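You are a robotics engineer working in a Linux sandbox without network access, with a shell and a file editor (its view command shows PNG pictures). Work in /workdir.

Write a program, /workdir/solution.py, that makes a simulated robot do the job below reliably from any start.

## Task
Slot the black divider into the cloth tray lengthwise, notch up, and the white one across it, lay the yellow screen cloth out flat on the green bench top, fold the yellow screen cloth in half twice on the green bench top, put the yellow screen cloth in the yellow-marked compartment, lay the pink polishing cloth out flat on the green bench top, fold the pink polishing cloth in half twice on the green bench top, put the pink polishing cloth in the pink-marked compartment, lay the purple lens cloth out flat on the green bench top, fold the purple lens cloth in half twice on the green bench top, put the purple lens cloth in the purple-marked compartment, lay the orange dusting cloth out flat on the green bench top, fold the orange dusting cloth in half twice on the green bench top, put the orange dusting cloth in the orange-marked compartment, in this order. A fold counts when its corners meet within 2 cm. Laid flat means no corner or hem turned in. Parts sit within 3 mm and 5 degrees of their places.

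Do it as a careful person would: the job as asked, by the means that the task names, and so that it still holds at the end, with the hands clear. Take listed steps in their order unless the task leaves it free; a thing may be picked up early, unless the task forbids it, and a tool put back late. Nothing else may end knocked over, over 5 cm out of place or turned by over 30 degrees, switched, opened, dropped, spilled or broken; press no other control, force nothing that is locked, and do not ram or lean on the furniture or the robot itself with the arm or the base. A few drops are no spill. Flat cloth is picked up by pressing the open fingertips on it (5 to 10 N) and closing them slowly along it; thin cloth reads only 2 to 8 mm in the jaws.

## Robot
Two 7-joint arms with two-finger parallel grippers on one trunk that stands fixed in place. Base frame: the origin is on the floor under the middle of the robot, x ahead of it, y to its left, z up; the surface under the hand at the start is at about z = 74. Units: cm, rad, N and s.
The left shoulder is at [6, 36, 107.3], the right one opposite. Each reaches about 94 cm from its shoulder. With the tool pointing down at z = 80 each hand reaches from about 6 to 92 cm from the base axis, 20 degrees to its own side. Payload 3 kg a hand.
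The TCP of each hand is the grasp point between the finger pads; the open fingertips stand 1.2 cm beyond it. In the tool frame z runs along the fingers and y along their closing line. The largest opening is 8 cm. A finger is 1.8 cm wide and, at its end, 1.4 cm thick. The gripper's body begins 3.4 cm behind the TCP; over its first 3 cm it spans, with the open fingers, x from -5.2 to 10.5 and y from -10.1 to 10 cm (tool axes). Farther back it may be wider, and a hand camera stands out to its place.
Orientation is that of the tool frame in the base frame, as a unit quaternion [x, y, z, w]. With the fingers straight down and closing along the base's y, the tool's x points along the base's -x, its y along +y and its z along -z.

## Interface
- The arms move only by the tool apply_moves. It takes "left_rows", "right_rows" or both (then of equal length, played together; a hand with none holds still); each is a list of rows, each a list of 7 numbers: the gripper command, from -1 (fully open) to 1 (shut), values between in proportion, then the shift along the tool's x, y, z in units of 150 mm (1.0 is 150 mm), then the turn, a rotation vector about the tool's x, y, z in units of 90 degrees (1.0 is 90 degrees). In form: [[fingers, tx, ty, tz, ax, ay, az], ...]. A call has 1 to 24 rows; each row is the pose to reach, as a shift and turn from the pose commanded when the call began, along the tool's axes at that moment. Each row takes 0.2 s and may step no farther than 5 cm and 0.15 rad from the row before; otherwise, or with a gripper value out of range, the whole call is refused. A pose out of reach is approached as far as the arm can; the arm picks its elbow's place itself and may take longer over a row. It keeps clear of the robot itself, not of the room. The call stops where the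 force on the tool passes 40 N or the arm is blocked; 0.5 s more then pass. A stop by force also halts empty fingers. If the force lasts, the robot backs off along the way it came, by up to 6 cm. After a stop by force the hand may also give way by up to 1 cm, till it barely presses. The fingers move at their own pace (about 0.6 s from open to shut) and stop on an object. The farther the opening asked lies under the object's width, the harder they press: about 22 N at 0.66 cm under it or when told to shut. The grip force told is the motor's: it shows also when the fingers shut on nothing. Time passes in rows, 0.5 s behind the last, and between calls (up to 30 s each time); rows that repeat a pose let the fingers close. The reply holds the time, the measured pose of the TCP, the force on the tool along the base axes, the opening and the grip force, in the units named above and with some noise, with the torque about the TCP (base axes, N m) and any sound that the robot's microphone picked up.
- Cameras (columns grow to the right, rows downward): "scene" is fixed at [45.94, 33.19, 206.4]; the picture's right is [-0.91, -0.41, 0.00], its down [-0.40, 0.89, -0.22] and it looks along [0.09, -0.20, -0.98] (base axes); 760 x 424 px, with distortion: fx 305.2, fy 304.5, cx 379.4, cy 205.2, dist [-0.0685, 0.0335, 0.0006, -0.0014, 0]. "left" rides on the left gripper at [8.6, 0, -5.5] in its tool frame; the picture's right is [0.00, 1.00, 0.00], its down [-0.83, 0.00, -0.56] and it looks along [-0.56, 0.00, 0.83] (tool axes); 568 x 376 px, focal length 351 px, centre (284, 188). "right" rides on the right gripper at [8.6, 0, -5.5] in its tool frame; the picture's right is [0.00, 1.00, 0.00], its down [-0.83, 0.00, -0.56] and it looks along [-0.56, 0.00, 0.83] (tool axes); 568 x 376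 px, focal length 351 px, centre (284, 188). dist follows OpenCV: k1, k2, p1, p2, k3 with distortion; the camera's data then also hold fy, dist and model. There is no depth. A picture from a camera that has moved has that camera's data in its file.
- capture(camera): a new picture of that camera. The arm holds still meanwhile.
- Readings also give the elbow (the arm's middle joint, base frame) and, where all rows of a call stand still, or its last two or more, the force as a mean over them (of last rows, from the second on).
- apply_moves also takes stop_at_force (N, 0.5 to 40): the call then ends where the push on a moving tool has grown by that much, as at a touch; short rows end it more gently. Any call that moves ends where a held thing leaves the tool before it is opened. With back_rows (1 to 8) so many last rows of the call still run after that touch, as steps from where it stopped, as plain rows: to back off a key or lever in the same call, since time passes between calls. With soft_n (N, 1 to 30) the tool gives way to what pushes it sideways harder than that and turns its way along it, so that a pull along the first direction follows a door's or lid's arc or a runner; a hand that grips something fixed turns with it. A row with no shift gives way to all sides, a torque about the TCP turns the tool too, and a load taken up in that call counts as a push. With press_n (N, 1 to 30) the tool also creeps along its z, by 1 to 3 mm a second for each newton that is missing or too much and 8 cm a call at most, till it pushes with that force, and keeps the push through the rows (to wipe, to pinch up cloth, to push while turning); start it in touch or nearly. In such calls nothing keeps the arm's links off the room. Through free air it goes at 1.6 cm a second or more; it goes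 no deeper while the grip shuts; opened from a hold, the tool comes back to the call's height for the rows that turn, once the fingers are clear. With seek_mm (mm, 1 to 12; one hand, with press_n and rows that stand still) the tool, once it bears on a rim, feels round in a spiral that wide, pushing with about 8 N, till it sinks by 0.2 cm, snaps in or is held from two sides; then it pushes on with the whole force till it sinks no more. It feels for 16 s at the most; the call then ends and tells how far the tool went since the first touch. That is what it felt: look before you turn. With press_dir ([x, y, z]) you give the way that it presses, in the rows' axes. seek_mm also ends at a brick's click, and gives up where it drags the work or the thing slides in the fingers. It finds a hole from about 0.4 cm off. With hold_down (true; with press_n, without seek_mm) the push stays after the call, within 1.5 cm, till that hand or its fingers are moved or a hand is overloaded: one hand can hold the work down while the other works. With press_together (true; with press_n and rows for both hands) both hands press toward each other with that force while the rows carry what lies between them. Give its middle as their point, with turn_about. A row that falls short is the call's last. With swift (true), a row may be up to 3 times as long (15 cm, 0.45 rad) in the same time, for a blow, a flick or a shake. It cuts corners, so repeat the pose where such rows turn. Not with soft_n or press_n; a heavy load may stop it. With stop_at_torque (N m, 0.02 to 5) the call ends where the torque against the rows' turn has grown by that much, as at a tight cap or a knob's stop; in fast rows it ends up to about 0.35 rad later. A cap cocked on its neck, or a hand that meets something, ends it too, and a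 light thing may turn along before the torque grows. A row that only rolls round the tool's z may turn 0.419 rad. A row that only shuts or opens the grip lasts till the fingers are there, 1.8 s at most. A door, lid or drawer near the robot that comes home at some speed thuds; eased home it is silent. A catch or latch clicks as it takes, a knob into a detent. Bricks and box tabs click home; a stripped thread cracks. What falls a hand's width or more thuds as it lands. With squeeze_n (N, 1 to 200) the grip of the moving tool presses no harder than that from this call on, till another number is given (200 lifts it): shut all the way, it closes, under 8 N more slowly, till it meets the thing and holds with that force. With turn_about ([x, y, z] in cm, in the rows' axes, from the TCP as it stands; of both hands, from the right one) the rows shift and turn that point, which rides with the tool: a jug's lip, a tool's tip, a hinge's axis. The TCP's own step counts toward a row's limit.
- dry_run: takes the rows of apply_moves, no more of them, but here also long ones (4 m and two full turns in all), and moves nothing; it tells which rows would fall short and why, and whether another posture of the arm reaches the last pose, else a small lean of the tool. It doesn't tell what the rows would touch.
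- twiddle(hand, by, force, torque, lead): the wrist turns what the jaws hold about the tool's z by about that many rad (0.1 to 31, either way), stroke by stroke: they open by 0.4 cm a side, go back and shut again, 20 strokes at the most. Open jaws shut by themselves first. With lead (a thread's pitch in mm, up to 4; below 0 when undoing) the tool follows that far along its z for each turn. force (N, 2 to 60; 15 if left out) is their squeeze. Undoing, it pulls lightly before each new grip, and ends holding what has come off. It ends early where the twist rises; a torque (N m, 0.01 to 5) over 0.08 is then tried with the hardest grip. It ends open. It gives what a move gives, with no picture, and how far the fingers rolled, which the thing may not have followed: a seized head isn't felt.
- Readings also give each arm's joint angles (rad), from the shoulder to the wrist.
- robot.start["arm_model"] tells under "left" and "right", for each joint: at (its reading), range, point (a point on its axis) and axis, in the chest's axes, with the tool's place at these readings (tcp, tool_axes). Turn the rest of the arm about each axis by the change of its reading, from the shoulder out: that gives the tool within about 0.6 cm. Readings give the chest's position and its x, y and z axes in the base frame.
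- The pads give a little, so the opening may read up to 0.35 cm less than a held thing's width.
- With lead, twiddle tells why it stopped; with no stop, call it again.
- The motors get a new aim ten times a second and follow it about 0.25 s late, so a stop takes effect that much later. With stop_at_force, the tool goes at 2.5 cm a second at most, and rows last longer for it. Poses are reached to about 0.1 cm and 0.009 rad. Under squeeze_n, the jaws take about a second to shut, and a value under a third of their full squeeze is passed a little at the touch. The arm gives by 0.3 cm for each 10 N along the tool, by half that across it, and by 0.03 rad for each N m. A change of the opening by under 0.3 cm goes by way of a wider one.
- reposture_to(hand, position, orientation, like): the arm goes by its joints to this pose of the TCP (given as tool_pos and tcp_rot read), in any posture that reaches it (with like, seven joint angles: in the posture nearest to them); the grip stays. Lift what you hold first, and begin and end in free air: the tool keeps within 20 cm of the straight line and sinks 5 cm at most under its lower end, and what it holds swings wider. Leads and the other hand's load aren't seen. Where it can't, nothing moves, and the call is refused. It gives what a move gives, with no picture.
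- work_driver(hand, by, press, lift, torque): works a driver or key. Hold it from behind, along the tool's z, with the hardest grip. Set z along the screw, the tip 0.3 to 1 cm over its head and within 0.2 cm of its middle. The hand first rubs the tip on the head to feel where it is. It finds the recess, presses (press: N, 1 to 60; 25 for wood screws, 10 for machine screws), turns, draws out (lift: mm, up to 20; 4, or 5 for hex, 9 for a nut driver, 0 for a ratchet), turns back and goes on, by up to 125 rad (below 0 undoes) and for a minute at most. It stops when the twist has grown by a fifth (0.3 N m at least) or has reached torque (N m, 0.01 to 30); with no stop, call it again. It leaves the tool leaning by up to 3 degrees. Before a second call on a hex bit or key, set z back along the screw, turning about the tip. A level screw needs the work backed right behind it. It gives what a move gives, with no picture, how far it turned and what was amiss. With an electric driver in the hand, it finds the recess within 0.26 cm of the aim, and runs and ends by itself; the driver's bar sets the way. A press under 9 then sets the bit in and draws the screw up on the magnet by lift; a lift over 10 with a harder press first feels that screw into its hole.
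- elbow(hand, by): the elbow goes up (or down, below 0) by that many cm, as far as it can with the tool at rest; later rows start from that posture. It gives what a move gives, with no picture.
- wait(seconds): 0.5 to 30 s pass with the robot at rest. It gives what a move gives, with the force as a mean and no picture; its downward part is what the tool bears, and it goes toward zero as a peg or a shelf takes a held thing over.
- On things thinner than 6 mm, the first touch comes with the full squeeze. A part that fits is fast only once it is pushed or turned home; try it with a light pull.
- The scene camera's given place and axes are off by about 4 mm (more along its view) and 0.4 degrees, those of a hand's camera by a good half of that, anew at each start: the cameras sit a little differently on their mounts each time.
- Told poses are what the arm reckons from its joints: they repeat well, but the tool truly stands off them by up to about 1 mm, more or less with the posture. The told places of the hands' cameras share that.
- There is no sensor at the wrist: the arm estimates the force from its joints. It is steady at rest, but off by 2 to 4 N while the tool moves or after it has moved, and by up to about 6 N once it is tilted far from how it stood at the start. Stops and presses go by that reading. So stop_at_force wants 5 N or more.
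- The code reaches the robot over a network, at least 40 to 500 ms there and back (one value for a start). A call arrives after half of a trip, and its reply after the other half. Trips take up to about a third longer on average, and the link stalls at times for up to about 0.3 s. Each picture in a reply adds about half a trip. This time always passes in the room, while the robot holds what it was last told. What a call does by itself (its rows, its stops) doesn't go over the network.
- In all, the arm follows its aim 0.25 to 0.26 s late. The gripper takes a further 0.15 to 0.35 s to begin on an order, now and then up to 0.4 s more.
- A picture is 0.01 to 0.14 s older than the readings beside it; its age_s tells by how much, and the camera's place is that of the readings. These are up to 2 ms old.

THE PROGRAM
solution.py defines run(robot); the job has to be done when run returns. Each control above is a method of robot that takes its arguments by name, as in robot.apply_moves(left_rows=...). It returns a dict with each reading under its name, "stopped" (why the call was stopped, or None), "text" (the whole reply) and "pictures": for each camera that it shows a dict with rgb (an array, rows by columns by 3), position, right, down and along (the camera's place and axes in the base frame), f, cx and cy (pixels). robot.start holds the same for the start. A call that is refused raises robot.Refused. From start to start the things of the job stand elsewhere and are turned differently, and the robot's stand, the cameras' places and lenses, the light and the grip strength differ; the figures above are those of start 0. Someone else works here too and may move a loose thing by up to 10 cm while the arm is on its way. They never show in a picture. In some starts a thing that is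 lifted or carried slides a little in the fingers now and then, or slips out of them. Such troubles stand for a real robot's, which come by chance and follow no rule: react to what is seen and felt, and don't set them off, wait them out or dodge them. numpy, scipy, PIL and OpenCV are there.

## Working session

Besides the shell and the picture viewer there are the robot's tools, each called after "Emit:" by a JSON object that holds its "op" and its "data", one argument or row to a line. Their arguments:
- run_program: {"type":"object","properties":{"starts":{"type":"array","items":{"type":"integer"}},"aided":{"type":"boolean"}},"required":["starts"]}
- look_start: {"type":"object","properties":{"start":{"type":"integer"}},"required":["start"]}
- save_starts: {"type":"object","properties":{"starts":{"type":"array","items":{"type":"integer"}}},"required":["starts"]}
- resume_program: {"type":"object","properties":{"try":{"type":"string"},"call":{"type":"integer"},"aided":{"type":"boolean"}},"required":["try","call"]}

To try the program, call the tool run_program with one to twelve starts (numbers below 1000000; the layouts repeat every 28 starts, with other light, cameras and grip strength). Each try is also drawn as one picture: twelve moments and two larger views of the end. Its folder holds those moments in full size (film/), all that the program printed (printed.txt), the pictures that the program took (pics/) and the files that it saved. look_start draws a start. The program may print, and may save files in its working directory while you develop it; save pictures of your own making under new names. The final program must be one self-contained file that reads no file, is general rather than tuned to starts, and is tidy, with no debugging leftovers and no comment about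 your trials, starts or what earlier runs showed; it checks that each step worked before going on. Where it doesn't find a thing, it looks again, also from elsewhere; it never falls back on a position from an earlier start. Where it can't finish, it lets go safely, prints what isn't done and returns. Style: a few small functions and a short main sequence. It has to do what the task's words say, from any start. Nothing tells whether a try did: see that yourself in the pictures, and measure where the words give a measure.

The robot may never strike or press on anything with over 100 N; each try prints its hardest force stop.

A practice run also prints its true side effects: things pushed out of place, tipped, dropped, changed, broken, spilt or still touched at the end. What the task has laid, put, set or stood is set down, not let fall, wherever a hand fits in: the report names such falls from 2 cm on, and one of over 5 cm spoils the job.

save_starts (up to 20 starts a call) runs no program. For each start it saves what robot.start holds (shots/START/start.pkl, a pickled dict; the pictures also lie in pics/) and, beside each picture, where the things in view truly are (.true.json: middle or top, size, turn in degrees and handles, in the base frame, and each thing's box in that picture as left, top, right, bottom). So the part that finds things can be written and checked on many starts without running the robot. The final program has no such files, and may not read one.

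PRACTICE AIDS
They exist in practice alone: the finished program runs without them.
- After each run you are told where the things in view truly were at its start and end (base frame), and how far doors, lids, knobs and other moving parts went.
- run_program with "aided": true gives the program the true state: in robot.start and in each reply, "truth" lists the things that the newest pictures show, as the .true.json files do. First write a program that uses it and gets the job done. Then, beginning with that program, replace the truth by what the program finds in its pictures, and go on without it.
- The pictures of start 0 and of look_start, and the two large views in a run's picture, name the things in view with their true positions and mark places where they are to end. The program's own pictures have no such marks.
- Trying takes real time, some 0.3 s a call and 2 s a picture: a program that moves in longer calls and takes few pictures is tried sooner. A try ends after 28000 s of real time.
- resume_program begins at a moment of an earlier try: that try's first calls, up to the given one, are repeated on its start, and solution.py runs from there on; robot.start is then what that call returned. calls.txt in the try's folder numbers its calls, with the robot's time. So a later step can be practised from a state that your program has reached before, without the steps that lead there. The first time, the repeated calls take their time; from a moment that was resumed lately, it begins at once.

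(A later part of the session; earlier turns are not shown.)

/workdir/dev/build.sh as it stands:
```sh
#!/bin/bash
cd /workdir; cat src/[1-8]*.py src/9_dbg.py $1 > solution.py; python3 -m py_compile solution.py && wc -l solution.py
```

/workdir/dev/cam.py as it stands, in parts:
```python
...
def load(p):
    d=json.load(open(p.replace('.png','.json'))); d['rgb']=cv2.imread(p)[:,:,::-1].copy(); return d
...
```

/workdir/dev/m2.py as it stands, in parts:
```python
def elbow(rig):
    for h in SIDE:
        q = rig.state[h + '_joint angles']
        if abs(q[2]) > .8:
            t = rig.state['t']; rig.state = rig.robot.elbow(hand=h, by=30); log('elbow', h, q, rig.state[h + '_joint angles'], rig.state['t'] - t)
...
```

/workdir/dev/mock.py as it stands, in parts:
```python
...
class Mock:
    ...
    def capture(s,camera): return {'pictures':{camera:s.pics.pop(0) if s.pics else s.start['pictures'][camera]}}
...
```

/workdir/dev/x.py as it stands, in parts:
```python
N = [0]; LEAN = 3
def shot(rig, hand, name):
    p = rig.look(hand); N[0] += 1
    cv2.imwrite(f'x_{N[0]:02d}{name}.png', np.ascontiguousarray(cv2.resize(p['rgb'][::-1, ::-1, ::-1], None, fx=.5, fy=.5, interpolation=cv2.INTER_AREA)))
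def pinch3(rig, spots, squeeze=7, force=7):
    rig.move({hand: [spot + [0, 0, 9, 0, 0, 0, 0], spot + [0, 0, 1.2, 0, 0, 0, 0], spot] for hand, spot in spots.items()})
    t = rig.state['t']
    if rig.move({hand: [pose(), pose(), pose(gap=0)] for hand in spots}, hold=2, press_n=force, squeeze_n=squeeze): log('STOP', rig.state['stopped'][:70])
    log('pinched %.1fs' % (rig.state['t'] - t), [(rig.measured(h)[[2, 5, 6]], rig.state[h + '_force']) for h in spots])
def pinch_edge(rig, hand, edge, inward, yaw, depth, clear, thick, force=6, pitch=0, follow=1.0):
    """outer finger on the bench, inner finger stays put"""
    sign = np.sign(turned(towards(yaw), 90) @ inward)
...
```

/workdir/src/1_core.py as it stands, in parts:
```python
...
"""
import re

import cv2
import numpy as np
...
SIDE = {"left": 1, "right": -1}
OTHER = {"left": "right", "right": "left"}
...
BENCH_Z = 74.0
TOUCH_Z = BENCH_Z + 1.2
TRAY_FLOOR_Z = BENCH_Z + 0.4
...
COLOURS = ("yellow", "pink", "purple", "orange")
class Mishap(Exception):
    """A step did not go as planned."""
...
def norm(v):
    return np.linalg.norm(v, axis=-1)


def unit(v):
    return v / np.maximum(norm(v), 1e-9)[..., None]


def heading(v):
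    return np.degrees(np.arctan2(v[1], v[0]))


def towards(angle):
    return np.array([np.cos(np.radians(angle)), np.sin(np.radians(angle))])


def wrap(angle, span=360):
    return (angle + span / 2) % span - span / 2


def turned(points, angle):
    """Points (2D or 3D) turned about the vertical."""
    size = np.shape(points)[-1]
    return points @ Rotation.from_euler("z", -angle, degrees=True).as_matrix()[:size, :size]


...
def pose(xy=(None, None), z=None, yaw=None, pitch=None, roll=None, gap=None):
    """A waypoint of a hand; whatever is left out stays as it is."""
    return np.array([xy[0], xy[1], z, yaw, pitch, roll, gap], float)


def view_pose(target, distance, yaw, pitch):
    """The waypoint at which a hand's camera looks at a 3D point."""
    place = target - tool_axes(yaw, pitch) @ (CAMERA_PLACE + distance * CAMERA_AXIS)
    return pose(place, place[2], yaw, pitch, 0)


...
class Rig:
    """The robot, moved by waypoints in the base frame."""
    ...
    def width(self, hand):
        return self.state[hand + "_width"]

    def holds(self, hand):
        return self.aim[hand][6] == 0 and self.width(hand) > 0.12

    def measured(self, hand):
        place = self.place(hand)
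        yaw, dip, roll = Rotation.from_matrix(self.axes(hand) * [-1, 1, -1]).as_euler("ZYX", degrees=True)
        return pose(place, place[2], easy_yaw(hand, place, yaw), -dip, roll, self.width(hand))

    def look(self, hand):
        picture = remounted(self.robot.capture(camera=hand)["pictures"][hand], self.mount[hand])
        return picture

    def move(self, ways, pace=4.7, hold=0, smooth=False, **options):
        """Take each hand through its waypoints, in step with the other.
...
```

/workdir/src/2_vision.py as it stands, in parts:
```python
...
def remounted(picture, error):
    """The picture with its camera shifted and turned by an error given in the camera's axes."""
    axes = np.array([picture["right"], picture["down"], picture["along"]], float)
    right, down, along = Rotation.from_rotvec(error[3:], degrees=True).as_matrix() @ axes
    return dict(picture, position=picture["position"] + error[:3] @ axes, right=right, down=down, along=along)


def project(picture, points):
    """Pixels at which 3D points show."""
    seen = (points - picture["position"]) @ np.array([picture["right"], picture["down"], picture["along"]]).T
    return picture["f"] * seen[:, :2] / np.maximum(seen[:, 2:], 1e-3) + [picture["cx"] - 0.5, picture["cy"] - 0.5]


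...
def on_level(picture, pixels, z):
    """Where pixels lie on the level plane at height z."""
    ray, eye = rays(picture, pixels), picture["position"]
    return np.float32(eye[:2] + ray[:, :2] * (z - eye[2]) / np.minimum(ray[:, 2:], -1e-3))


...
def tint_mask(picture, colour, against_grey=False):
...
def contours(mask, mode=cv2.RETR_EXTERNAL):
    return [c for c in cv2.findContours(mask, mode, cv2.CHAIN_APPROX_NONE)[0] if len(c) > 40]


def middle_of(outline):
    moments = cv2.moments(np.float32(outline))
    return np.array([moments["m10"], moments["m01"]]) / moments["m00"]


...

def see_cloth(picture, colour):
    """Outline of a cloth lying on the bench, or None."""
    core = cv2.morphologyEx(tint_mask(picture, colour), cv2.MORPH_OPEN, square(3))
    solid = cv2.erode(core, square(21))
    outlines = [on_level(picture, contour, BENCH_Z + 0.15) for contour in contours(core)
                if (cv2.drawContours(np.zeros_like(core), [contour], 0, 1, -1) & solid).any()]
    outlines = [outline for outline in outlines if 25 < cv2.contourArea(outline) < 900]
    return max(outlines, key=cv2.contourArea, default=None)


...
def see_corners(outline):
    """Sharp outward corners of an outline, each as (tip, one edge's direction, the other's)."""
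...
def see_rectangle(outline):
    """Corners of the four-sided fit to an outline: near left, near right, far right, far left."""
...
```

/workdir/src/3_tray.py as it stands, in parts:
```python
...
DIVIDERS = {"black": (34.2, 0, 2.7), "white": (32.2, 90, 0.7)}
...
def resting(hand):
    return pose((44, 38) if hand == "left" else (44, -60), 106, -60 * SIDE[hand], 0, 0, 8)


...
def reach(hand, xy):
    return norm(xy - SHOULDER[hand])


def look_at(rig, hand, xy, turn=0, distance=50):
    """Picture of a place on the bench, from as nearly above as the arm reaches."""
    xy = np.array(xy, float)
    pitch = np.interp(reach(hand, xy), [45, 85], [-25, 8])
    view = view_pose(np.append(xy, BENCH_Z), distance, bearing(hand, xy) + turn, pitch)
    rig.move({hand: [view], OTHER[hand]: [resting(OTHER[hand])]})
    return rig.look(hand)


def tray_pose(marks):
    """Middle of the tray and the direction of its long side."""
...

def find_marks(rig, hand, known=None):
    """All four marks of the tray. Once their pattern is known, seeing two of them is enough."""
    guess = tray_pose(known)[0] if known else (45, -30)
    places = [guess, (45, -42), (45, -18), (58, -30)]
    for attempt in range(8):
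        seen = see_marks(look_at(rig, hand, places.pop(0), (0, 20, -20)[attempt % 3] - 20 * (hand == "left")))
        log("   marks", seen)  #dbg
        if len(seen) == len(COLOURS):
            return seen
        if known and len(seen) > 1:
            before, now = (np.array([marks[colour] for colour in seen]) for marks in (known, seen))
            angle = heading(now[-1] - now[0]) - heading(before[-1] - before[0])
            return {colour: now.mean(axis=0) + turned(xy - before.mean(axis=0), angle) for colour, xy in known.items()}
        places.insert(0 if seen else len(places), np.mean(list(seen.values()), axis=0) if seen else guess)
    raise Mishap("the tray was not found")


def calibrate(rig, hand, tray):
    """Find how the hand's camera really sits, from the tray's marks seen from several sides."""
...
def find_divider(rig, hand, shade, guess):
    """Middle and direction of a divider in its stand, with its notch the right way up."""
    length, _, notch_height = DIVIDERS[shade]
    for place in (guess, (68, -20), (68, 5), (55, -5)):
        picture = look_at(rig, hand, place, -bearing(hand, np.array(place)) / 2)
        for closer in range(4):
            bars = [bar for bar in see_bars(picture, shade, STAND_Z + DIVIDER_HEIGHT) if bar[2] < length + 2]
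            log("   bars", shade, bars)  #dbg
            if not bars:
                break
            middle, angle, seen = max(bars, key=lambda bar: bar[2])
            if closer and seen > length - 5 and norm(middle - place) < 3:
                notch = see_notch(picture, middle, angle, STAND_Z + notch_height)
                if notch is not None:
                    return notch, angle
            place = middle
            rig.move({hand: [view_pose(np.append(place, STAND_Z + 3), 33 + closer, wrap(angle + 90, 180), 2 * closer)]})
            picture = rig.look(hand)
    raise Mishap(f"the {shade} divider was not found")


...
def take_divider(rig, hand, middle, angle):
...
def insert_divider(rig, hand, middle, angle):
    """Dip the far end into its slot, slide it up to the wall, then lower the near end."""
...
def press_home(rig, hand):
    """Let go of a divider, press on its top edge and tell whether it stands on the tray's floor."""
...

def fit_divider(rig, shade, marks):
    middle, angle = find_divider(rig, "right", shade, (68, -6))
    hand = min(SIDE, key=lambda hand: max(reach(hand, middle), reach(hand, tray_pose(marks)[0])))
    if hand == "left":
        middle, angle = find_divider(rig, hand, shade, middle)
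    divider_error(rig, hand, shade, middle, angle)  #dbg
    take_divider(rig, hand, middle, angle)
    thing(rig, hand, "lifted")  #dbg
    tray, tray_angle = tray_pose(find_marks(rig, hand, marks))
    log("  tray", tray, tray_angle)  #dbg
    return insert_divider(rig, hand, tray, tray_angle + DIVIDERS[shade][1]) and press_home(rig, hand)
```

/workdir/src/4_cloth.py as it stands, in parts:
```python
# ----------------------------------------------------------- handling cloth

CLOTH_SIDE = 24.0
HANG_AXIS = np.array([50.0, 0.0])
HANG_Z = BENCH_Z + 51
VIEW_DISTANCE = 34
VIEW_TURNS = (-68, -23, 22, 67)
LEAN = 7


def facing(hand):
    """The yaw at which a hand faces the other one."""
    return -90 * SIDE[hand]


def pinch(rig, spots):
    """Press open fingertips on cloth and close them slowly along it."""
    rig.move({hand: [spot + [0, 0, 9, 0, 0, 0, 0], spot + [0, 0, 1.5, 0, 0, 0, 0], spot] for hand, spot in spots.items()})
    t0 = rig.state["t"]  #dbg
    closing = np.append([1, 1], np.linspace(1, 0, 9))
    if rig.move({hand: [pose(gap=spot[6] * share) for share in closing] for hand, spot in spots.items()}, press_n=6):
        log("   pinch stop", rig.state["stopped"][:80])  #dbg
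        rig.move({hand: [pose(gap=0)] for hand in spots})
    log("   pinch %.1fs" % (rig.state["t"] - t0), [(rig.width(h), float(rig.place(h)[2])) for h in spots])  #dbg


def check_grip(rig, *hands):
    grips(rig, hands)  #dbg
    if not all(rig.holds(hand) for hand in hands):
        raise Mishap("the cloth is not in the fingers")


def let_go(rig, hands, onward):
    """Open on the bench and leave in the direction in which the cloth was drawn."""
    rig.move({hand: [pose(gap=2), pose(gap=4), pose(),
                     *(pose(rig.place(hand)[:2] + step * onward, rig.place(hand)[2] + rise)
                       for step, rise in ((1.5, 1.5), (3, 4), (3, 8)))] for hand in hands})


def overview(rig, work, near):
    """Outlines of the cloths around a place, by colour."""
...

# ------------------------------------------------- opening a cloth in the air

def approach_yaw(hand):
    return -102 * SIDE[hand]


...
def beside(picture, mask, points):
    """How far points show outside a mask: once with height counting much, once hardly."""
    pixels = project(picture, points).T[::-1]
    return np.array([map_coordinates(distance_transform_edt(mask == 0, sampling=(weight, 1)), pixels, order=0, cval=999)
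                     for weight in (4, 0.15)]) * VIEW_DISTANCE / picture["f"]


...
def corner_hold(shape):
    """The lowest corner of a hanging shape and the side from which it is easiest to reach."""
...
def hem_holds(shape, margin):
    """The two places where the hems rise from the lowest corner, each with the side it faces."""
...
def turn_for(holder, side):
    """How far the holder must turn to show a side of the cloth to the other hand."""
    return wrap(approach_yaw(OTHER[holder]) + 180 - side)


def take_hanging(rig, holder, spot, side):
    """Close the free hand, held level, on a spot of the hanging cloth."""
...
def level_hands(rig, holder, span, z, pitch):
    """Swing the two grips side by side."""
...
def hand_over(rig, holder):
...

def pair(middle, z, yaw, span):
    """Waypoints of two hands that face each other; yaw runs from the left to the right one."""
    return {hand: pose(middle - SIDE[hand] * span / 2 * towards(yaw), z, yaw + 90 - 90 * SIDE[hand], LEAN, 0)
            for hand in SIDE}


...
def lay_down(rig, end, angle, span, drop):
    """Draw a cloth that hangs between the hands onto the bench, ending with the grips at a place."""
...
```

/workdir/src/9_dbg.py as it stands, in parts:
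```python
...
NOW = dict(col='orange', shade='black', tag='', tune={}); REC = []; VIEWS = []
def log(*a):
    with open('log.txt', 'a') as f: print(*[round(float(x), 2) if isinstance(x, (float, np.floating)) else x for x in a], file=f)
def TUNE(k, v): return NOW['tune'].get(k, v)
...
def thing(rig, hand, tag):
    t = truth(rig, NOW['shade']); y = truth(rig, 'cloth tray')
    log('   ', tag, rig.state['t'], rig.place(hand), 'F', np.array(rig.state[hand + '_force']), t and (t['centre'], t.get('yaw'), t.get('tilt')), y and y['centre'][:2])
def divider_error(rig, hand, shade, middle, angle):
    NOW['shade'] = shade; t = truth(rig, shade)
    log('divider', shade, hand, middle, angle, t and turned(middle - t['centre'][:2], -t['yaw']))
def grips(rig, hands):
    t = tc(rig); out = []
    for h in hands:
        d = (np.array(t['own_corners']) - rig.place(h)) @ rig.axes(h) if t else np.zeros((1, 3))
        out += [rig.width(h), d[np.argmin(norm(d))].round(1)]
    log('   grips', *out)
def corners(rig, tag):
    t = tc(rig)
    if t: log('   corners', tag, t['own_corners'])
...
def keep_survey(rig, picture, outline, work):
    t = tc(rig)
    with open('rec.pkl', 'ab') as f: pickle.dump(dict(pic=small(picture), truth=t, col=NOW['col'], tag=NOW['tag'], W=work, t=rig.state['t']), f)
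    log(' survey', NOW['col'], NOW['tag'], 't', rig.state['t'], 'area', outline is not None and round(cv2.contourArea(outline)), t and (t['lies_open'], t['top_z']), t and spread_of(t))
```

```bash
cd /workdir && cp -r src dev/src_old && python3 - <<'P'
s=open('src/4_cloth.py').read()
air=s[s.index("# ------------------------------------------------- opening a cloth in the air"):s.index("def pair(")]
head='''# ----------------------------------------------------------- handling cloth

CLOTH_SIDE = 25.0
FOLDED_SIDE = 12.8
SOFT_GRIP = 0.03
FINGER_THICKNESS = 1.4
LEFTWARD = np.array([0.0, 1.0])


def facing(hand):
    """The yaw at which a hand faces the other one."""
    return -90 * SIDE[hand]


def pair(left, right, lean=3, gap=None):
    """Waypoints at which two hands, facing each other, touch the bench."""
    yaw = wrap(heading(right - left) + 135) - 135
    return {"left": pose(left, TOUCH_Z, yaw, lean, 0, gap), "right": pose(right, TOUCH_Z, yaw + 180, lean, 0, gap)}


def abreast(middle, span, angle=0):
    """A pair of waypoints on a line through a place, with the left hand at its far end."""
    return pair(middle + span / 2 * towards(angle), middle - span / 2 * towards(angle))


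def carry(rig, spots, onward, steps, **options):
    """Move hands in steps from their spots, each step as (run, rise) or (run, rise, opening)."""
    rig.move({hand: [pose(spot[:2] + run * onward, spot[2] + rise, *spot[3:6], *gap) for run, rise, *gap in steps]
              for hand, spot in spots.items()}, **options)


def pinch(rig, spots, height=0.6, inward=np.zeros(2), thickness=0.0):
    """Feel down from a height till the open fingertips bear on cloth, then close them slowly along it.

    At an edge, the inner finger stays where it is on the cloth while the outer one scrapes along the bench.
    """
    def closing(spot, gap):
        roll = min(thickness / (gap + FINGER_THICKNESS), 0.14)
        slide = inward * ((spot[6] - gap) / 2 - 1.2 * roll)
        return spot + [*slide, height - roll * gap / 2, 0, 0, np.degrees(roll) * towards(spot[3] + 90) @ inward, gap - spot[6]]

    above = {hand: closing(spot, spot[6]) for hand, spot in spots.items()}
    rig.move({hand: [spot + [*(-back * towards(spot[3])), rise, 0, 0, 0, 0] for back, rise in ((4, 12), (0, 4), (0, 1), (0, 0))]
              for hand, spot in above.items()})
    for hand in spots:
        rig.move({hand: [pose(z=TOUCH_Z - 0.4)]}, pace=0.08, stop_at_force=5)
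    sunk = {hand: spot[2] - rig.place(hand)[2] for hand, spot in above.items()}
    touched = [float(rig.place(h)[2]) for h in spots]  #dbg
    for press in (0.14, 0.08, 0.03, -0.05):
        opening = max(rig.width(hand) for hand in spots)
        gaps = np.linspace(opening, SOFT_GRIP, int(opening / 0.36) + 2)
        ways = {hand: [np.append(closing(spot, late)[:6] - [0, 0, sunk[hand] + press, 0, 0, 0], gap)
                       for late, gap in zip([opening, *gaps], [*gaps, SOFT_GRIP])] for hand, spot in spots.items()}
        with suppress(Mishap):
            rig.move(ways, hold=1)
            break
    log("   pinch", rig.state["t"], press, touched, [(rig.state[h + "_force"][2], rig.width(h)) for h in spots])  #dbg


def check_grip(rig, *hands):
    grips(rig, hands)  #dbg
    if not all(rig.holds(hand) for hand in hands):
        raise Mishap("the cloth is not in the fingers")


def stroke_off(rig, spots, onward, height, reach_on=8.7):
    """Open the fingers and stroke the edge that they held flat."""
    opening = [(0, height, 1), (0, height, 2), (0.5, height, 3), (1, height, 4), (1.5, height, 5), (2, height), (2.5, height)]
    carry(rig, spots, onward, opening + [(reach_on, height), (reach_on, height), (reach_on, 6)], pace=1.2)


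def depth_in(outline, xy):
    """How far a point lies inside an outline; negative outside."""
    return cv2.pointPolygonTest(outline, (float(xy[0]), float(xy[1])), True)


def find_cloth(rig, site, colour):
    """Outline of a cloth wherever it lies, and those of the other cloths around it."""
    for hand, near in (("left", (11, 66)), ("left", (19, 60)), ("left", (0, 40)), ("right", (0, 5)), ("right", (25, 15))):
        if hand == "left":
            rig.move({hand: [view_pose(np.append(site.tray + near, BENCH_Z), 54, -10, -25)], "right": [resting("right")]})
            rig.raise_elbows()
        picture = rig.look(hand) if hand == "left" else look_at(rig, hand, site.tray + near)
        outlines = {tint: see_cloth(picture, tint) for tint in COLOURS}
        outlines = {tint: outline for tint, outline in outlines.items()
                    if outline is not None and middle_of(outline)[1] > site.right_edge}
        if colour in outlines:
            return outlines.pop(colour), list(outlines.values())
    raise Mishap(f"the {colour} cloth was not found")


def pick_up(rig, site, colour):
    """Lift a cloth, however it lies, by a spot clear of other things; returns the hand that holds it."""
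    outline, others = find_cloth(rig, site, colour)
    hazards = site.hazards()

    def drawback(hand, xy):
        crowding = sum(max(0, 6 + depth_in(other, xy)) for other in others) + 3 * max(0, 7 - norm(hazards - xy).min())
        strain = max(0, abs(reach(hand, xy) - 54) - 22) + 2 * (hand == "right")
        return norm(xy - site.work) + 5 * (2 * max(0, 3.5 - depth_in(outline, xy)) + crowding + strain)

    grid = middle_of(outline) + np.mgrid[-14:14:0.7, -14:14:0.7].reshape(2, -1).T
    hand, spot = min(((hand, xy) for hand in SIDE for xy in grid), key=lambda choice: drawback(*choice))
    pinch(rig, {hand: pose(spot, TOUCH_Z, 0, 0, 0, 5.5)}, height=1.4)
    rig.move({hand: [pose(z=BENCH_Z + 10), pose(spot + 4 * unit(site.work - spot), BENCH_Z + 33)]}, pace=3.5)
    check_grip(rig, hand)
    return hand


def put_down(rig, hand, place):
    """Lower a hanging cloth into a heap on the bench."""
    rig.move({hand: [pose(place), pose(z=BENCH_Z + 5)]}, pace=4)
    rig.move({hand: [pose(gap=8), pose(), pose(), pose(z=BENCH_Z + 14), pose(place - [8, 0], BENCH_Z + 28)]})


'''
air=air.replace("def approach_yaw",'''HANG_AXIS = np.array([50.0, 0.0])
HANG_Z = BENCH_Z + 51
VIEW_DISTANCE = 34
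VIEW_TURNS = (-68, -23, 22, 67)


def approach_yaw''',1)
tail='''def lay_down(rig, spots, onward, drop):
    """Draw a cloth that hangs between the hands onto the bench, ending with the hands at their spots."""
    carry(rig, spots, onward, [(-drop - 4, drop + 7)], smooth=True, hold=3)
    check_grip(rig, *SIDE)
    corners(rig, "hanging")  #dbg
    carry(rig, spots, onward, [(-drop - 3.5, drop + 1), (3 - drop, drop - 4), (-3.5, 2.8), (0, 0.7)], pace=2.5)
    stroke_off(rig, spots, onward, 0.7)


def open_in_air(rig, site, colour):
    """Regrip till the cloth hangs by a corner, take a far hem too and lay it down with one fold left in it."""
    if pick_up(rig, site, colour) == "right":
        put_down(rig, "right", site.work + 6 * LEFTWARD)
        return
    rig.move({"left": [pose(), pose(HANG_AXIS, HANG_Z, facing("left") - 40)],
              "right": [pose((55, -42), 104, 100, 0), pose((55, -30), 104, approach_yaw("right"), 55)]})
    holder = "left"
    for _ in range(7):
        shape, margin = hanging_shape(rig, holder, colour)
        log("  hang", holder, "t", rig.state["t"], "low", shape[:, 2].min().round(1), "margin", margin)  #dbg
        if shape[:, 2].min() > -1.15 * CLOTH_SIDE:
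            spot, bulk = corner_hold(shape)
            side = min(bulk, key=lambda side: max(bulk[side], 2.5) + (turn_for(holder, side) / 75) ** 2)
            if take_hanging(rig, holder, spot, side):
                hand_over(rig, holder)
                holder = OTHER[holder]
        elif take_hanging(rig, holder, *min(hem_holds(shape, margin), key=lambda hold: abs(turn_for(holder, hold[1])))):
            span = norm(rig.place("left") - rig.place("right")) + 0.5
            level_hands(rig, holder, span, HANG_Z - 17, 15)
            angle = 18 - 20 * SIDE[holder]
            spots = abreast(site.work + [1, -1], span, angle)
            swing_round(rig, spots, towards(angle - 90), 0.8 * CLOTH_SIDE)
            lay_down(rig, spots, towards(angle - 90), 0.8 * CLOTH_SIDE)
            return
    raise Mishap("the cloth would not open")


def swing_round(rig, spots, onward, drop):
    """Turn the line between the hands, keeping its length, and bring them to where laying down starts."""
    start = {hand: rig.measured(hand) for hand in SIDE}
    span = norm(start["left"][:2] - start["right"][:2])
    ways = {hand: [] for hand in SIDE}
    for share in np.linspace(0, 1, 7)[1:]:
        now = {hand: start[hand] + share * (spot + [*(-(drop + 4) * onward), drop + 7, 0, 0, 0, 0] - start[hand])
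               for hand, spot in spots.items()}
        middle = (now["left"][:2] + now["right"][:2]) / 2
        for hand, spot in now.items():
            ways[hand].append(pose(middle + span / 2 * unit(spot[:2] - middle), *spot[2:6]))
    rig.move(ways, smooth=True)


# --------------------------------------------------- flattening and folding

def survey(rig, site, colour, place):
    """Outline of the cloth in the work area, seen from above a place."""
    rig.move({"left": [pose(z=BENCH_Z + 14, gap=8), view_pose(np.append(place, BENCH_Z), 45, -90, -28)],
              "right": [pose(rig.place("right")[:2] - 8 * LEFTWARD, BENCH_Z + 14, gap=8),
                        pose(site.work - [5, 34], BENCH_Z + 22, 45, 0, 0)]})
    rig.raise_elbows()
    picture = rig.look("left")
    outline = see_cloth(picture, colour)
    keep_survey(rig, picture, outline, site.work)  #dbg
    if outline is None:
        raise Mishap(f"the {colour} cloth is not in the work area")
    return outline


def misshape(outline, along_y, along_x):
    """How far, at worst, an outline is from a full rectangle of a size."""
    box = see_rectangle(outline)
    sides = norm(box - np.roll(box, -1, axis=0))
    blunt = max(-depth_in(outline, corner) for corner in box)
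    ragged = max(abs(depth_in(np.float32(box), xy)) for xy in outline)
    log("  shape", sides, "blunt %.2f ragged %.2f" % (blunt, ragged))  #dbg
    return max(blunt, ragged, *np.abs(sides - [along_y, along_x] * 2))


def free_hem(outline):
    """The straightest, squarest hem that the hands can take, as (far corner, near corner, inward), or None."""
    found = []
    tips = see_corners(outline)
    for first, ahead, back in tips:
        for second, on, behind in tips:
            along = unit(second - first)
            bends = [heading(ahead), heading(-behind), heading(back) - 90, heading(on) - 90] - heading(along)
            awkward = max(0, abs(wrap(heading(along) - 15, 180)) - 35) + 6 * (along[0] > 0)
            flaw = abs(norm(second - first) - CLOTH_SIDE + 0.5) + np.abs(wrap(bends)).sum() / 12 + awkward / 6
            found.append((flaw, first, second, turned(along, 90)))
    flaw, first, second, inward = min(found, key=lambda hem: hem[0], default=(np.inf,) * 4)
    log("  hem flaw", np.round(flaw, 1), first, second)  #dbg
    if flaw > 9:
        return None
    return (first, second, inward) if (first - second) @ towards(62) > 0 else (second, first, inward)


def lay_by_hem(rig, site, far, near, inward):
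    """Lift a cloth by both corners of a hem and draw it out flat."""
    along = unit(near - far)
    spots = pair(far + 1.6 * along + 3 * inward, near - 1.6 * along + 3 * inward, gap=4)
    pinch(rig, spots)
    carry(rig, spots, inward, [(1, 3)], pace=1.5)
    check_grip(rig, *SIDE)
    carry(rig, spots, inward, [(11, CLOTH_SIDE + 3)], pace=3.5)
    onward = -np.sign(inward[1]) * LEFTWARD
    ends = abreast(site.work + 8 * onward, norm(far - near) - 3.2)
    swing_round(rig, ends, onward, CLOTH_SIDE - 4)
    lay_down(rig, ends, onward, CLOTH_SIDE - 4)


def lay_flat(rig, site, colour):
    """Spread a cloth out in the work area; returns its outline."""
    open_in_air(rig, site, colour)
    for relays_left in (3, 2, 1, 0):
        outline = survey(rig, site, colour, site.work)
        if cv2.contourArea(outline) > 0.93 * CLOTH_SIDE ** 2 and misshape(outline, CLOTH_SIDE, CLOTH_SIDE) < 1.1:
            return outline
        hem = free_hem(outline)
        if hem is None or not relays_left:
            raise Mishap("the cloth does not lie flat")
        lay_by_hem(rig, site, *hem)


def fold_first(rig, site, colour, outline):
    """Lift the flat cloth by the middles of two hems and draw it down doubled; returns its new outline."""
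    near_left, near_right, far_right, far_left = see_rectangle(outline)
    far, near = (far_left + far_right) / 2, (near_left + near_right) / 2
    spots = pair(far + 1.75 * unit(near - far), near + 1.75 * unit(far - near), gap=4.5)
    pinch(rig, spots)
    carry(rig, spots, LEFTWARD, [(0, 3)], pace=1.5)
    check_grip(rig, *SIDE)
    carry(rig, spots, LEFTWARD, [(0, 13)], pace=2)
    ends = abreast(site.work + [1.5, -7], norm(far - near) - 3.5)
    carry(rig, ends, -LEFTWARD, [(-15, 13)], pace=2, hold=2)
    carry(rig, ends, -LEFTWARD, [(-15, 12), (-14, 10), (-10, 8), (-6, 5), (-2, 2.4), (0, 1)], pace=2)
    carry(rig, ends, -LEFTWARD, [(0, 1, 2), (0, 1, 4), (0, 1), (0, 1), (1.5, 2.5), (3, 5)])
    NOW["tag"] = "f1"  #dbg
    outline = survey(rig, site, colour, site.work - 4 * LEFTWARD)
    if misshape(outline, FOLDED_SIDE, CLOTH_SIDE) > 1.1:
        raise Mishap("the first fold is uneven")
    return outline


def covered(picture, colour, places):
    """Whether cloth shows at most of some places on the bench."""
    pixels = project(picture, np.column_stack([places, np.full(len(places), BENCH_Z + 0.2)]))
    return map_coordinates(tint_mask(picture, colour), pixels.T[::-1], order=0).mean() > 0.5


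def take_end(rig, colour, outline, bite):
    """Pinch both corners of the doubled cloth's far end; returns the grips if no layer stayed behind."""
    near_left, near_right, far_right, far_left = see_rectangle(outline)
    inward, across = unit(near_left + near_right - far_left - far_right), unit(far_right - far_left)
    hems, crease = far_left + 2 * across + bite * inward, far_right - 2.2 * across + bite * inward
    gap = bite + 0.8
    pinch(rig, pair(hems - gap / 2 * inward, crease - gap / 2 * inward, 15, gap), 1.0, inward, thickness=0.33)
    grips_at = pair(hems, crease, 15)
    carry(rig, grips_at, inward, [(1.5, 3)], pace=1.5)
    stayed = covered(rig.look("left"), colour, [far_left + a * across + b * inward for a in (1.5, 2, 2.5) for b in (1.5, 2)])
    shot(rig, "left", "end"); shot(rig, "right", "end"); log("   stayed", stayed); grips(rig, SIDE); corners(rig, "end")  #dbg
    if not stayed and all(rig.holds(hand) for hand in SIDE):
        return grips_at
    carry(rig, grips_at, inward, [(-0.5, 0.9)], pace=1.5)
    stroke_off(rig, grips_at, -inward, 0.9, reach_on=3)
    return None


def fold_second(rig, site, colour, outline):
    """Fold the far end of the doubled cloth onto the near one; returns its new outline."""
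    for bite in (3.5, 3.9, 3.7):
        spots = take_end(rig, colour, outline, bite)
        if spots:
            break
        outline = survey(rig, site, colour, middle_of(outline))
    else:
        raise Mishap("the lower layer was not caught")
    near_left, near_right, far_right, far_left = see_rectangle(outline)
    over = (near_left + near_right - far_left - far_right) / 2
    run = norm(over) - 2 * bite - TUNE("short", 2.5)
    carry(rig, spots, unit(over), [(0.3 * run, 6), (0.55 * run, 6.5), (0.8 * run, 4.6), (run - 0.4, 2.2), (run, 1.1)], pace=2)
    check_grip(rig, *SIDE)
    stroke_off(rig, dict(rig.aim), unit(over), 1.1)
    NOW["tag"] = "f2"  #dbg
    outline = survey(rig, site, colour, middle_of(outline) + over / 4 - 4 * LEFTWARD)
    corners(rig, "f2")  #dbg
    if misshape(outline, FOLDED_SIDE, FOLDED_SIDE) > 1.1:
        raise Mishap("the second fold is uneven")
    return outline


def stow(rig, site, colour, outline):
    """Take the folded cloth by its thick crease and draw it over a wall down into its compartment."""
    site.marks = find_marks(rig, "right", site.marks)
    near_left, near_right, far_right, far_left = see_rectangle(outline)
    inward = unit(near_left + near_right - far_left - far_right)
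    bite, gap = TUNE("bite", 2.7), 4.0
    spot = pose((far_left + far_right) / 2 + (bite - gap / 2) * inward, TOUCH_Z, heading(-inward) + 90, 0, 0, gap)
    pinch(rig, {"right": spot}, 1.3, inward, thickness=0.6)
    carry(rig, {"right": spot}, inward, [(3, 3), (6, 12), (6, 17)], pace=2.5)
    check_grip(rig, "right")
    shot(rig, "right", "up"); corners(rig, "up")  #dbg
    angle = wrap(tray_pose(site.marks)[1], 90)
    onward = towards(angle - 90)
    end = {"right": pose(site.marks[colour] + (FOLDED_SIDE / 2 - bite) * onward, TOUCH_Z + 0.4, angle, 0, 0)}
    carry(rig, end, onward, [(-14, 16)], smooth=True, hold=2)
    check_grip(rig, "right")
    carry(rig, end, onward, [(-14, 12.5), (-9, 11), (-5, 8), (-2, 5), (0, 2.2), (0, 1.2)], pace=1.5)
    shot(rig, "right", "in"); corners(rig, "in")  #dbg
    carry(rig, end, onward, [(0, 1.2, 1), (0, 1.2, 2), (0, 1.2), (0.3, 1.5), (1, 3), (2, 4.5), (2, 12)], pace=2)
    place = site.marks[colour]
    rig.move({"right": [view_pose(np.append(place, TRAY_FLOOR_Z), 38, 60, -30)]})
    picture = rig.look("right")
    outline = see_cloth(picture, colour, TRAY_FLOOR_Z + 0.8)
    NOW["tag"] = "in"; keep_survey(rig, picture, outline, place); corners(rig, "stowed")  #dbg
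    if outline is None or norm(middle_of(outline) - place) > 2.5 or misshape(outline, FOLDED_SIDE, FOLDED_SIDE) > 1.5:
        raise Mishap("the cloth does not lie folded in its compartment")


def set_down(rig, site):
    """Lower whatever cloth the hands hold onto the work area, open them and lift them clear."""
    keeper = max(SIDE, key=lambda hand: rig.holds(hand) * rig.place(hand)[2])
    if rig.holds(keeper) and rig.place(keeper)[2] > BENCH_Z + 5:
        free = OTHER[keeper]
        away = rig.place(free)[:2] - 10 * towards(rig.aim[free][3])
        rig.move({free: [pose(gap=8), pose(), pose(), pose(away, max(rig.place(free)[2], BENCH_Z + 22)), resting(free)]})
        rig.move({keeper: [pose(z=max(rig.place(keeper)[2] - 15, BENCH_Z + 18), pitch=0, roll=0)]})
        put_down(rig, keeper, site.work + 6 * LEFTWARD)
    rig.move({hand: [pose(gap=4), pose(), pose(), pose(z=max(rig.place(hand)[2], BENCH_Z + 16)),
                     pose(rig.place(hand)[:2] + 10 * SIDE[hand] * LEFTWARD), resting(hand)] for hand in SIDE})


'''
open('src/4_cloth.py','w').write(head+air+tail)
open('src/5_main.py','w').write('''# ------------------------------------------------------------------ the job

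def clear_work_area(rig, site):
    """The orange cloth comes last but lies in the way: heap it at the back of the bench."""
    for shade in DIVIDERS:
        site.stands[shade] = find_divider(rig, "right", shade, site.stand)
    put_down(rig, pick_up(rig, site, "orange"), site.tray + [35, 65])


def do_cloth(rig, site, colour):
    NOW.update(col=colour, tag="lay")  #dbg
    outline = lay_flat(rig, site, colour)
    outline = fold_first(rig, site, colour, outline)
    outline = fold_second(rig, site, colour, outline)
    stow(rig, site, colour, outline)


def persist(step, rig, site, *what, tries=6):
    """Do a step, starting it afresh after each mishap."""
    for tries_left in reversed(range(TUNE("tries", tries))):
        try:
            return step(rig, site, *what)
        except Mishap as mishap:
            log("MISHAP", rig.state["t"], what, mishap)  #dbg
            set_down(rig, site)
            if not tries_left:
                raise


def run(robot):
    rig = Rig(robot)
    steps = [(fit_divider, shade, "divider") for shade in DIVIDERS] + [(do_cloth, colour, "cloth") for colour in COLOURS]
    steps = steps[:TUNE("steps", 6)]  #dbg
    try:
        site = Site(find_marks(rig, "right"))
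        for hand in ("right", "left"):
            calibrate(rig, hand, site.tray)
        log("MOUNT", {h: m.round(3).tolist() for h, m in rig.mount.items()})  #dbg
        persist(clear_work_area, rig, site)
        while steps:
            persist(steps[0][0], rig, site, steps[0][1])
            log("DONE", steps[0][1], rig.state["t"])  #dbg
            steps.pop(0)
        rig.move({hand: [resting(hand)] for hand in SIDE})
    except Mishap as mishap:
        print(f"Stopped because {mishap}. Not done:", ", ".join(f"the {name} {kind}" for _, name, kind in steps))
''')
s=open('src/1_core.py').read()
s=s.replace("import re\n","import re\nfrom contextlib import suppress\n")
s=s.replace("self.aim[hand][6] == 0 and self.width(hand) > 0.12","self.aim[hand][6] < 0.1 and self.width(hand) > 0.11")
s=s.replace('''        picture = remounted(self.robot.capture(camera=hand)["pictures"][hand], self.mount[hand])
        return picture
''','''        return remounted(self.robot.capture(camera=hand)["pictures"][hand], self.mount[hand])

    def raise_elbows(self):
        """Bring back an elbow that has drifted to the side."""
        for hand in SIDE:
            if abs(self.state[hand + "_joint angles"][2]) > 0.9:
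                q = self.state[hand + "_joint angles"]  #dbg
                with suppress(self.robot.Refused):
                    self.state = self.robot.elbow(hand=hand, by=25)
                log("   elbow", self.state["t"], hand, q[:3], self.state[hand + "_joint angles"][:3])  #dbg
''')
open('src/1_core.py','w').write(s)
s=open('src/2_vision.py').read()
s=s.replace('''def see_cloth(picture, colour):
    """Outline of a cloth lying on the bench, or None."""''','''def see_cloth(picture, colour, z=BENCH_Z + 0.15):
    """Outline of a cloth that lies at height z, or None."""''').replace("on_level(picture, contour, BENCH_Z + 0.15) for","on_level(picture, contour, z) for")
open('src/2_vision.py','w').write(s)
s=open('src/3_tray.py').read()
s=s.replace("def find_marks(",'''class Site:
    """Where things on the bench were last seen."""

    def __init__(self, marks):
        self.marks = marks
        self.stands = {}
        self.right_edge = self.tray[1] - 24

    @property
    def tray(self):
        return tray_pose(self.marks)[0]

    @property
    def stand(self):
        return np.mean([middle for middle, _ in self.stands.values()] or [self.tray + [24, 25]], axis=0)

    @property
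    def work(self):
        """Middle of the free patch of bench beside the tray."""
        return np.array([45, max(self.tray[1] + 38, 2)])

    def hazards(self):
        """Points along the walls and bars that a finger must not come down on."""
        run = np.linspace(-17, 17, 35)[:, None]
        angle = tray_pose(self.marks)[1]
        walls = [(self.tray + offset * towards(side + 90), side) for side in (angle, angle + 90) for offset in (-17, 0, 17)]
        return np.vstack([middle + run * towards(side) for middle, side in walls + list(self.stands.values())])


def find_marks(''',1)
s=s.replace("seen > length - 5 and norm(middle - place) < 3","seen > length / 2 and norm(middle - place) < 3")
s=s.replace('''        if known and len(seen) > 1:
''','''        if known and seen and all(norm(seen[colour] - known[colour]) < 0.5 for colour in seen) and len(seen) == 1:
            return known
        if known and len(seen) > 1:
''')
s=s[:s.index("def fit_divider")]+'''def fit_divider(rig, site, shade):
    middle, angle = site.stands[shade] = find_divider(rig, "right", shade, site.stand)
    hand = min(SIDE, key=lambda hand: max(reach(hand, middle), reach(hand, site.tray)))
    if hand == "left":
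        middle, angle = find_divider(rig, hand, shade, middle)
    divider_error(rig, hand, shade, middle, angle)  #dbg
    take_divider(rig, hand, middle, angle)
    thing(rig, hand, "lifted")  #dbg
    site.marks = find_marks(rig, hand, site.marks)
    tray, tray_angle = tray_pose(site.marks)
    log("  tray", tray, tray_angle)  #dbg
    if not (insert_divider(rig, hand, tray, tray_angle + DIVIDERS[shade][1]) and press_home(rig, hand)):
        raise Mishap(f"the {shade} divider did not go home")


'''
s=s.replace('''    rig.move({hand: [view], OTHER[hand]: [resting(OTHER[hand])]})
''','''    rig.move({hand: [view], OTHER[hand]: [resting(OTHER[hand])]})
    rig.raise_elbows()
''')
open('src/3_tray.py','w').write(s)
s=open('src/9_dbg.py').read()
s+='''
N = [0]
def shot(rig, hand, name):
    p = rig.look(hand); N[0] += 1; im = p['rgb'][::-1, ::-1, ::-1][:260, 84:484]
    cv2.imwrite(f'x_{N[0]:02d}{hand[0]}{name}.png', cv2.resize(np.clip(im * (110 / im.mean()), 0, 255).astype(np.uint8), None, fx=.5, fy=.5, interpolation=cv2.INTER_AREA))
_run = run
def run(robot):
    try: _run(robot)
    except Exception: log(traceback.format_exc())
'''
open('src/9_dbg.py','w').write(s)
P
echo "NOW['tune'].update(steps=3, tries=2)" > dev/m1.py; bash dev/build.sh dev/m1.py
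cat > /tmp/t1.py <<'E'
exec(open('/workdir/dev/mock.py').read())
Mock.elbow=lambda s,hand,by: s.s
H=[e for s in (1,3) for e in pickle.load(open(f'/workdir/runs/012_start{s}/hang.pkl','rb'))]
shapes=[]
for e in H:
    sh=np.mgrid[-13:13:0.3,-13:13:0.3,-36:-4:0.3].reshape(3,-1).T; g=np.r_[HANG_AXIS,HANG_Z]
    miss=[]
    for i,turn in ((1,-60),(2,-30),(4,30),(6,90)):
        p=e['views'][i]['pic']; m=cv2.drawContours(np.zeros((376,568),np.uint8),[max(contours(tint_mask(p,'yellow',True)),key=cv2.contourArea)],0,1,-1)
        miss.append(beside(p,m,g+turned(sh,-SIDE[e['holder']]*turn)))
    a,b=np.sort(miss,0).swapaxes(0,1); miss=np.maximum(a[-2],b[-1])
    mg=miss[np.argmin(sh[:,2]+3*miss)]+.3; shapes.append((sh[miss<mg],mg))
def box(x0,x1,y0,y1):
    c=np.array([[x0,y0],[x1,y0],[x1,y1],[x0,y1],[x0,y0]]); return np.float32(np.vstack([np.linspace(c[i],c[i+1],100) for i in range(4)]))
real_shape=hanging_shape; covered=lambda *a: False
for off in (-10,0,10):
    print('off',off); rig=Rig(Mock()); tray=np.array([45,-31.+off]); marks=dict(zip(COLOURS,tray+np.array([[-8.7,8.2],[8.7,8.2],[-8.7,-8.2],[8.7,-8.2]])))
    site=Site(marks); y=site.work[1]; see_marks=lambda p: marks
    seq=[shapes[0],shapes[1]] if off else [shapes[0],shapes[0],shapes[1]]
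    hanging_mask=lambda p,c: np.ones((376,568),np.uint8); beside=lambda p,m,x: np.array([10.*(x[:,2]<HANG_Z+seq[0][0][:,2].min())]*2)
    hanging_shape=lambda *a: (real_shape(*a),seq.pop(0))[1]
    m=marks['purple']; O=[box(50,68,off+35,off+55),box(32.5,57.5,y,y+14),box(32.5,57.5,y-12.5,y+12.5),box(34,59,y-8,y+4.8),box(34,46.8,y-8,y+4.8),box(m[0]-6.4,m[0]+6.4,m[1]-6.4,m[1]+6.4)]
    see_cloth=lambda p,c,*a: O.pop(0) if c=='purple' else None
    do_cloth(rig,site,'purple'); set_down(rig,site); print(rig.state['t'])
E
python3 /tmp/t1.py
```

```text
1084 solution.py
off -10
219.2
off 0
248.8
off 10
219.2
```

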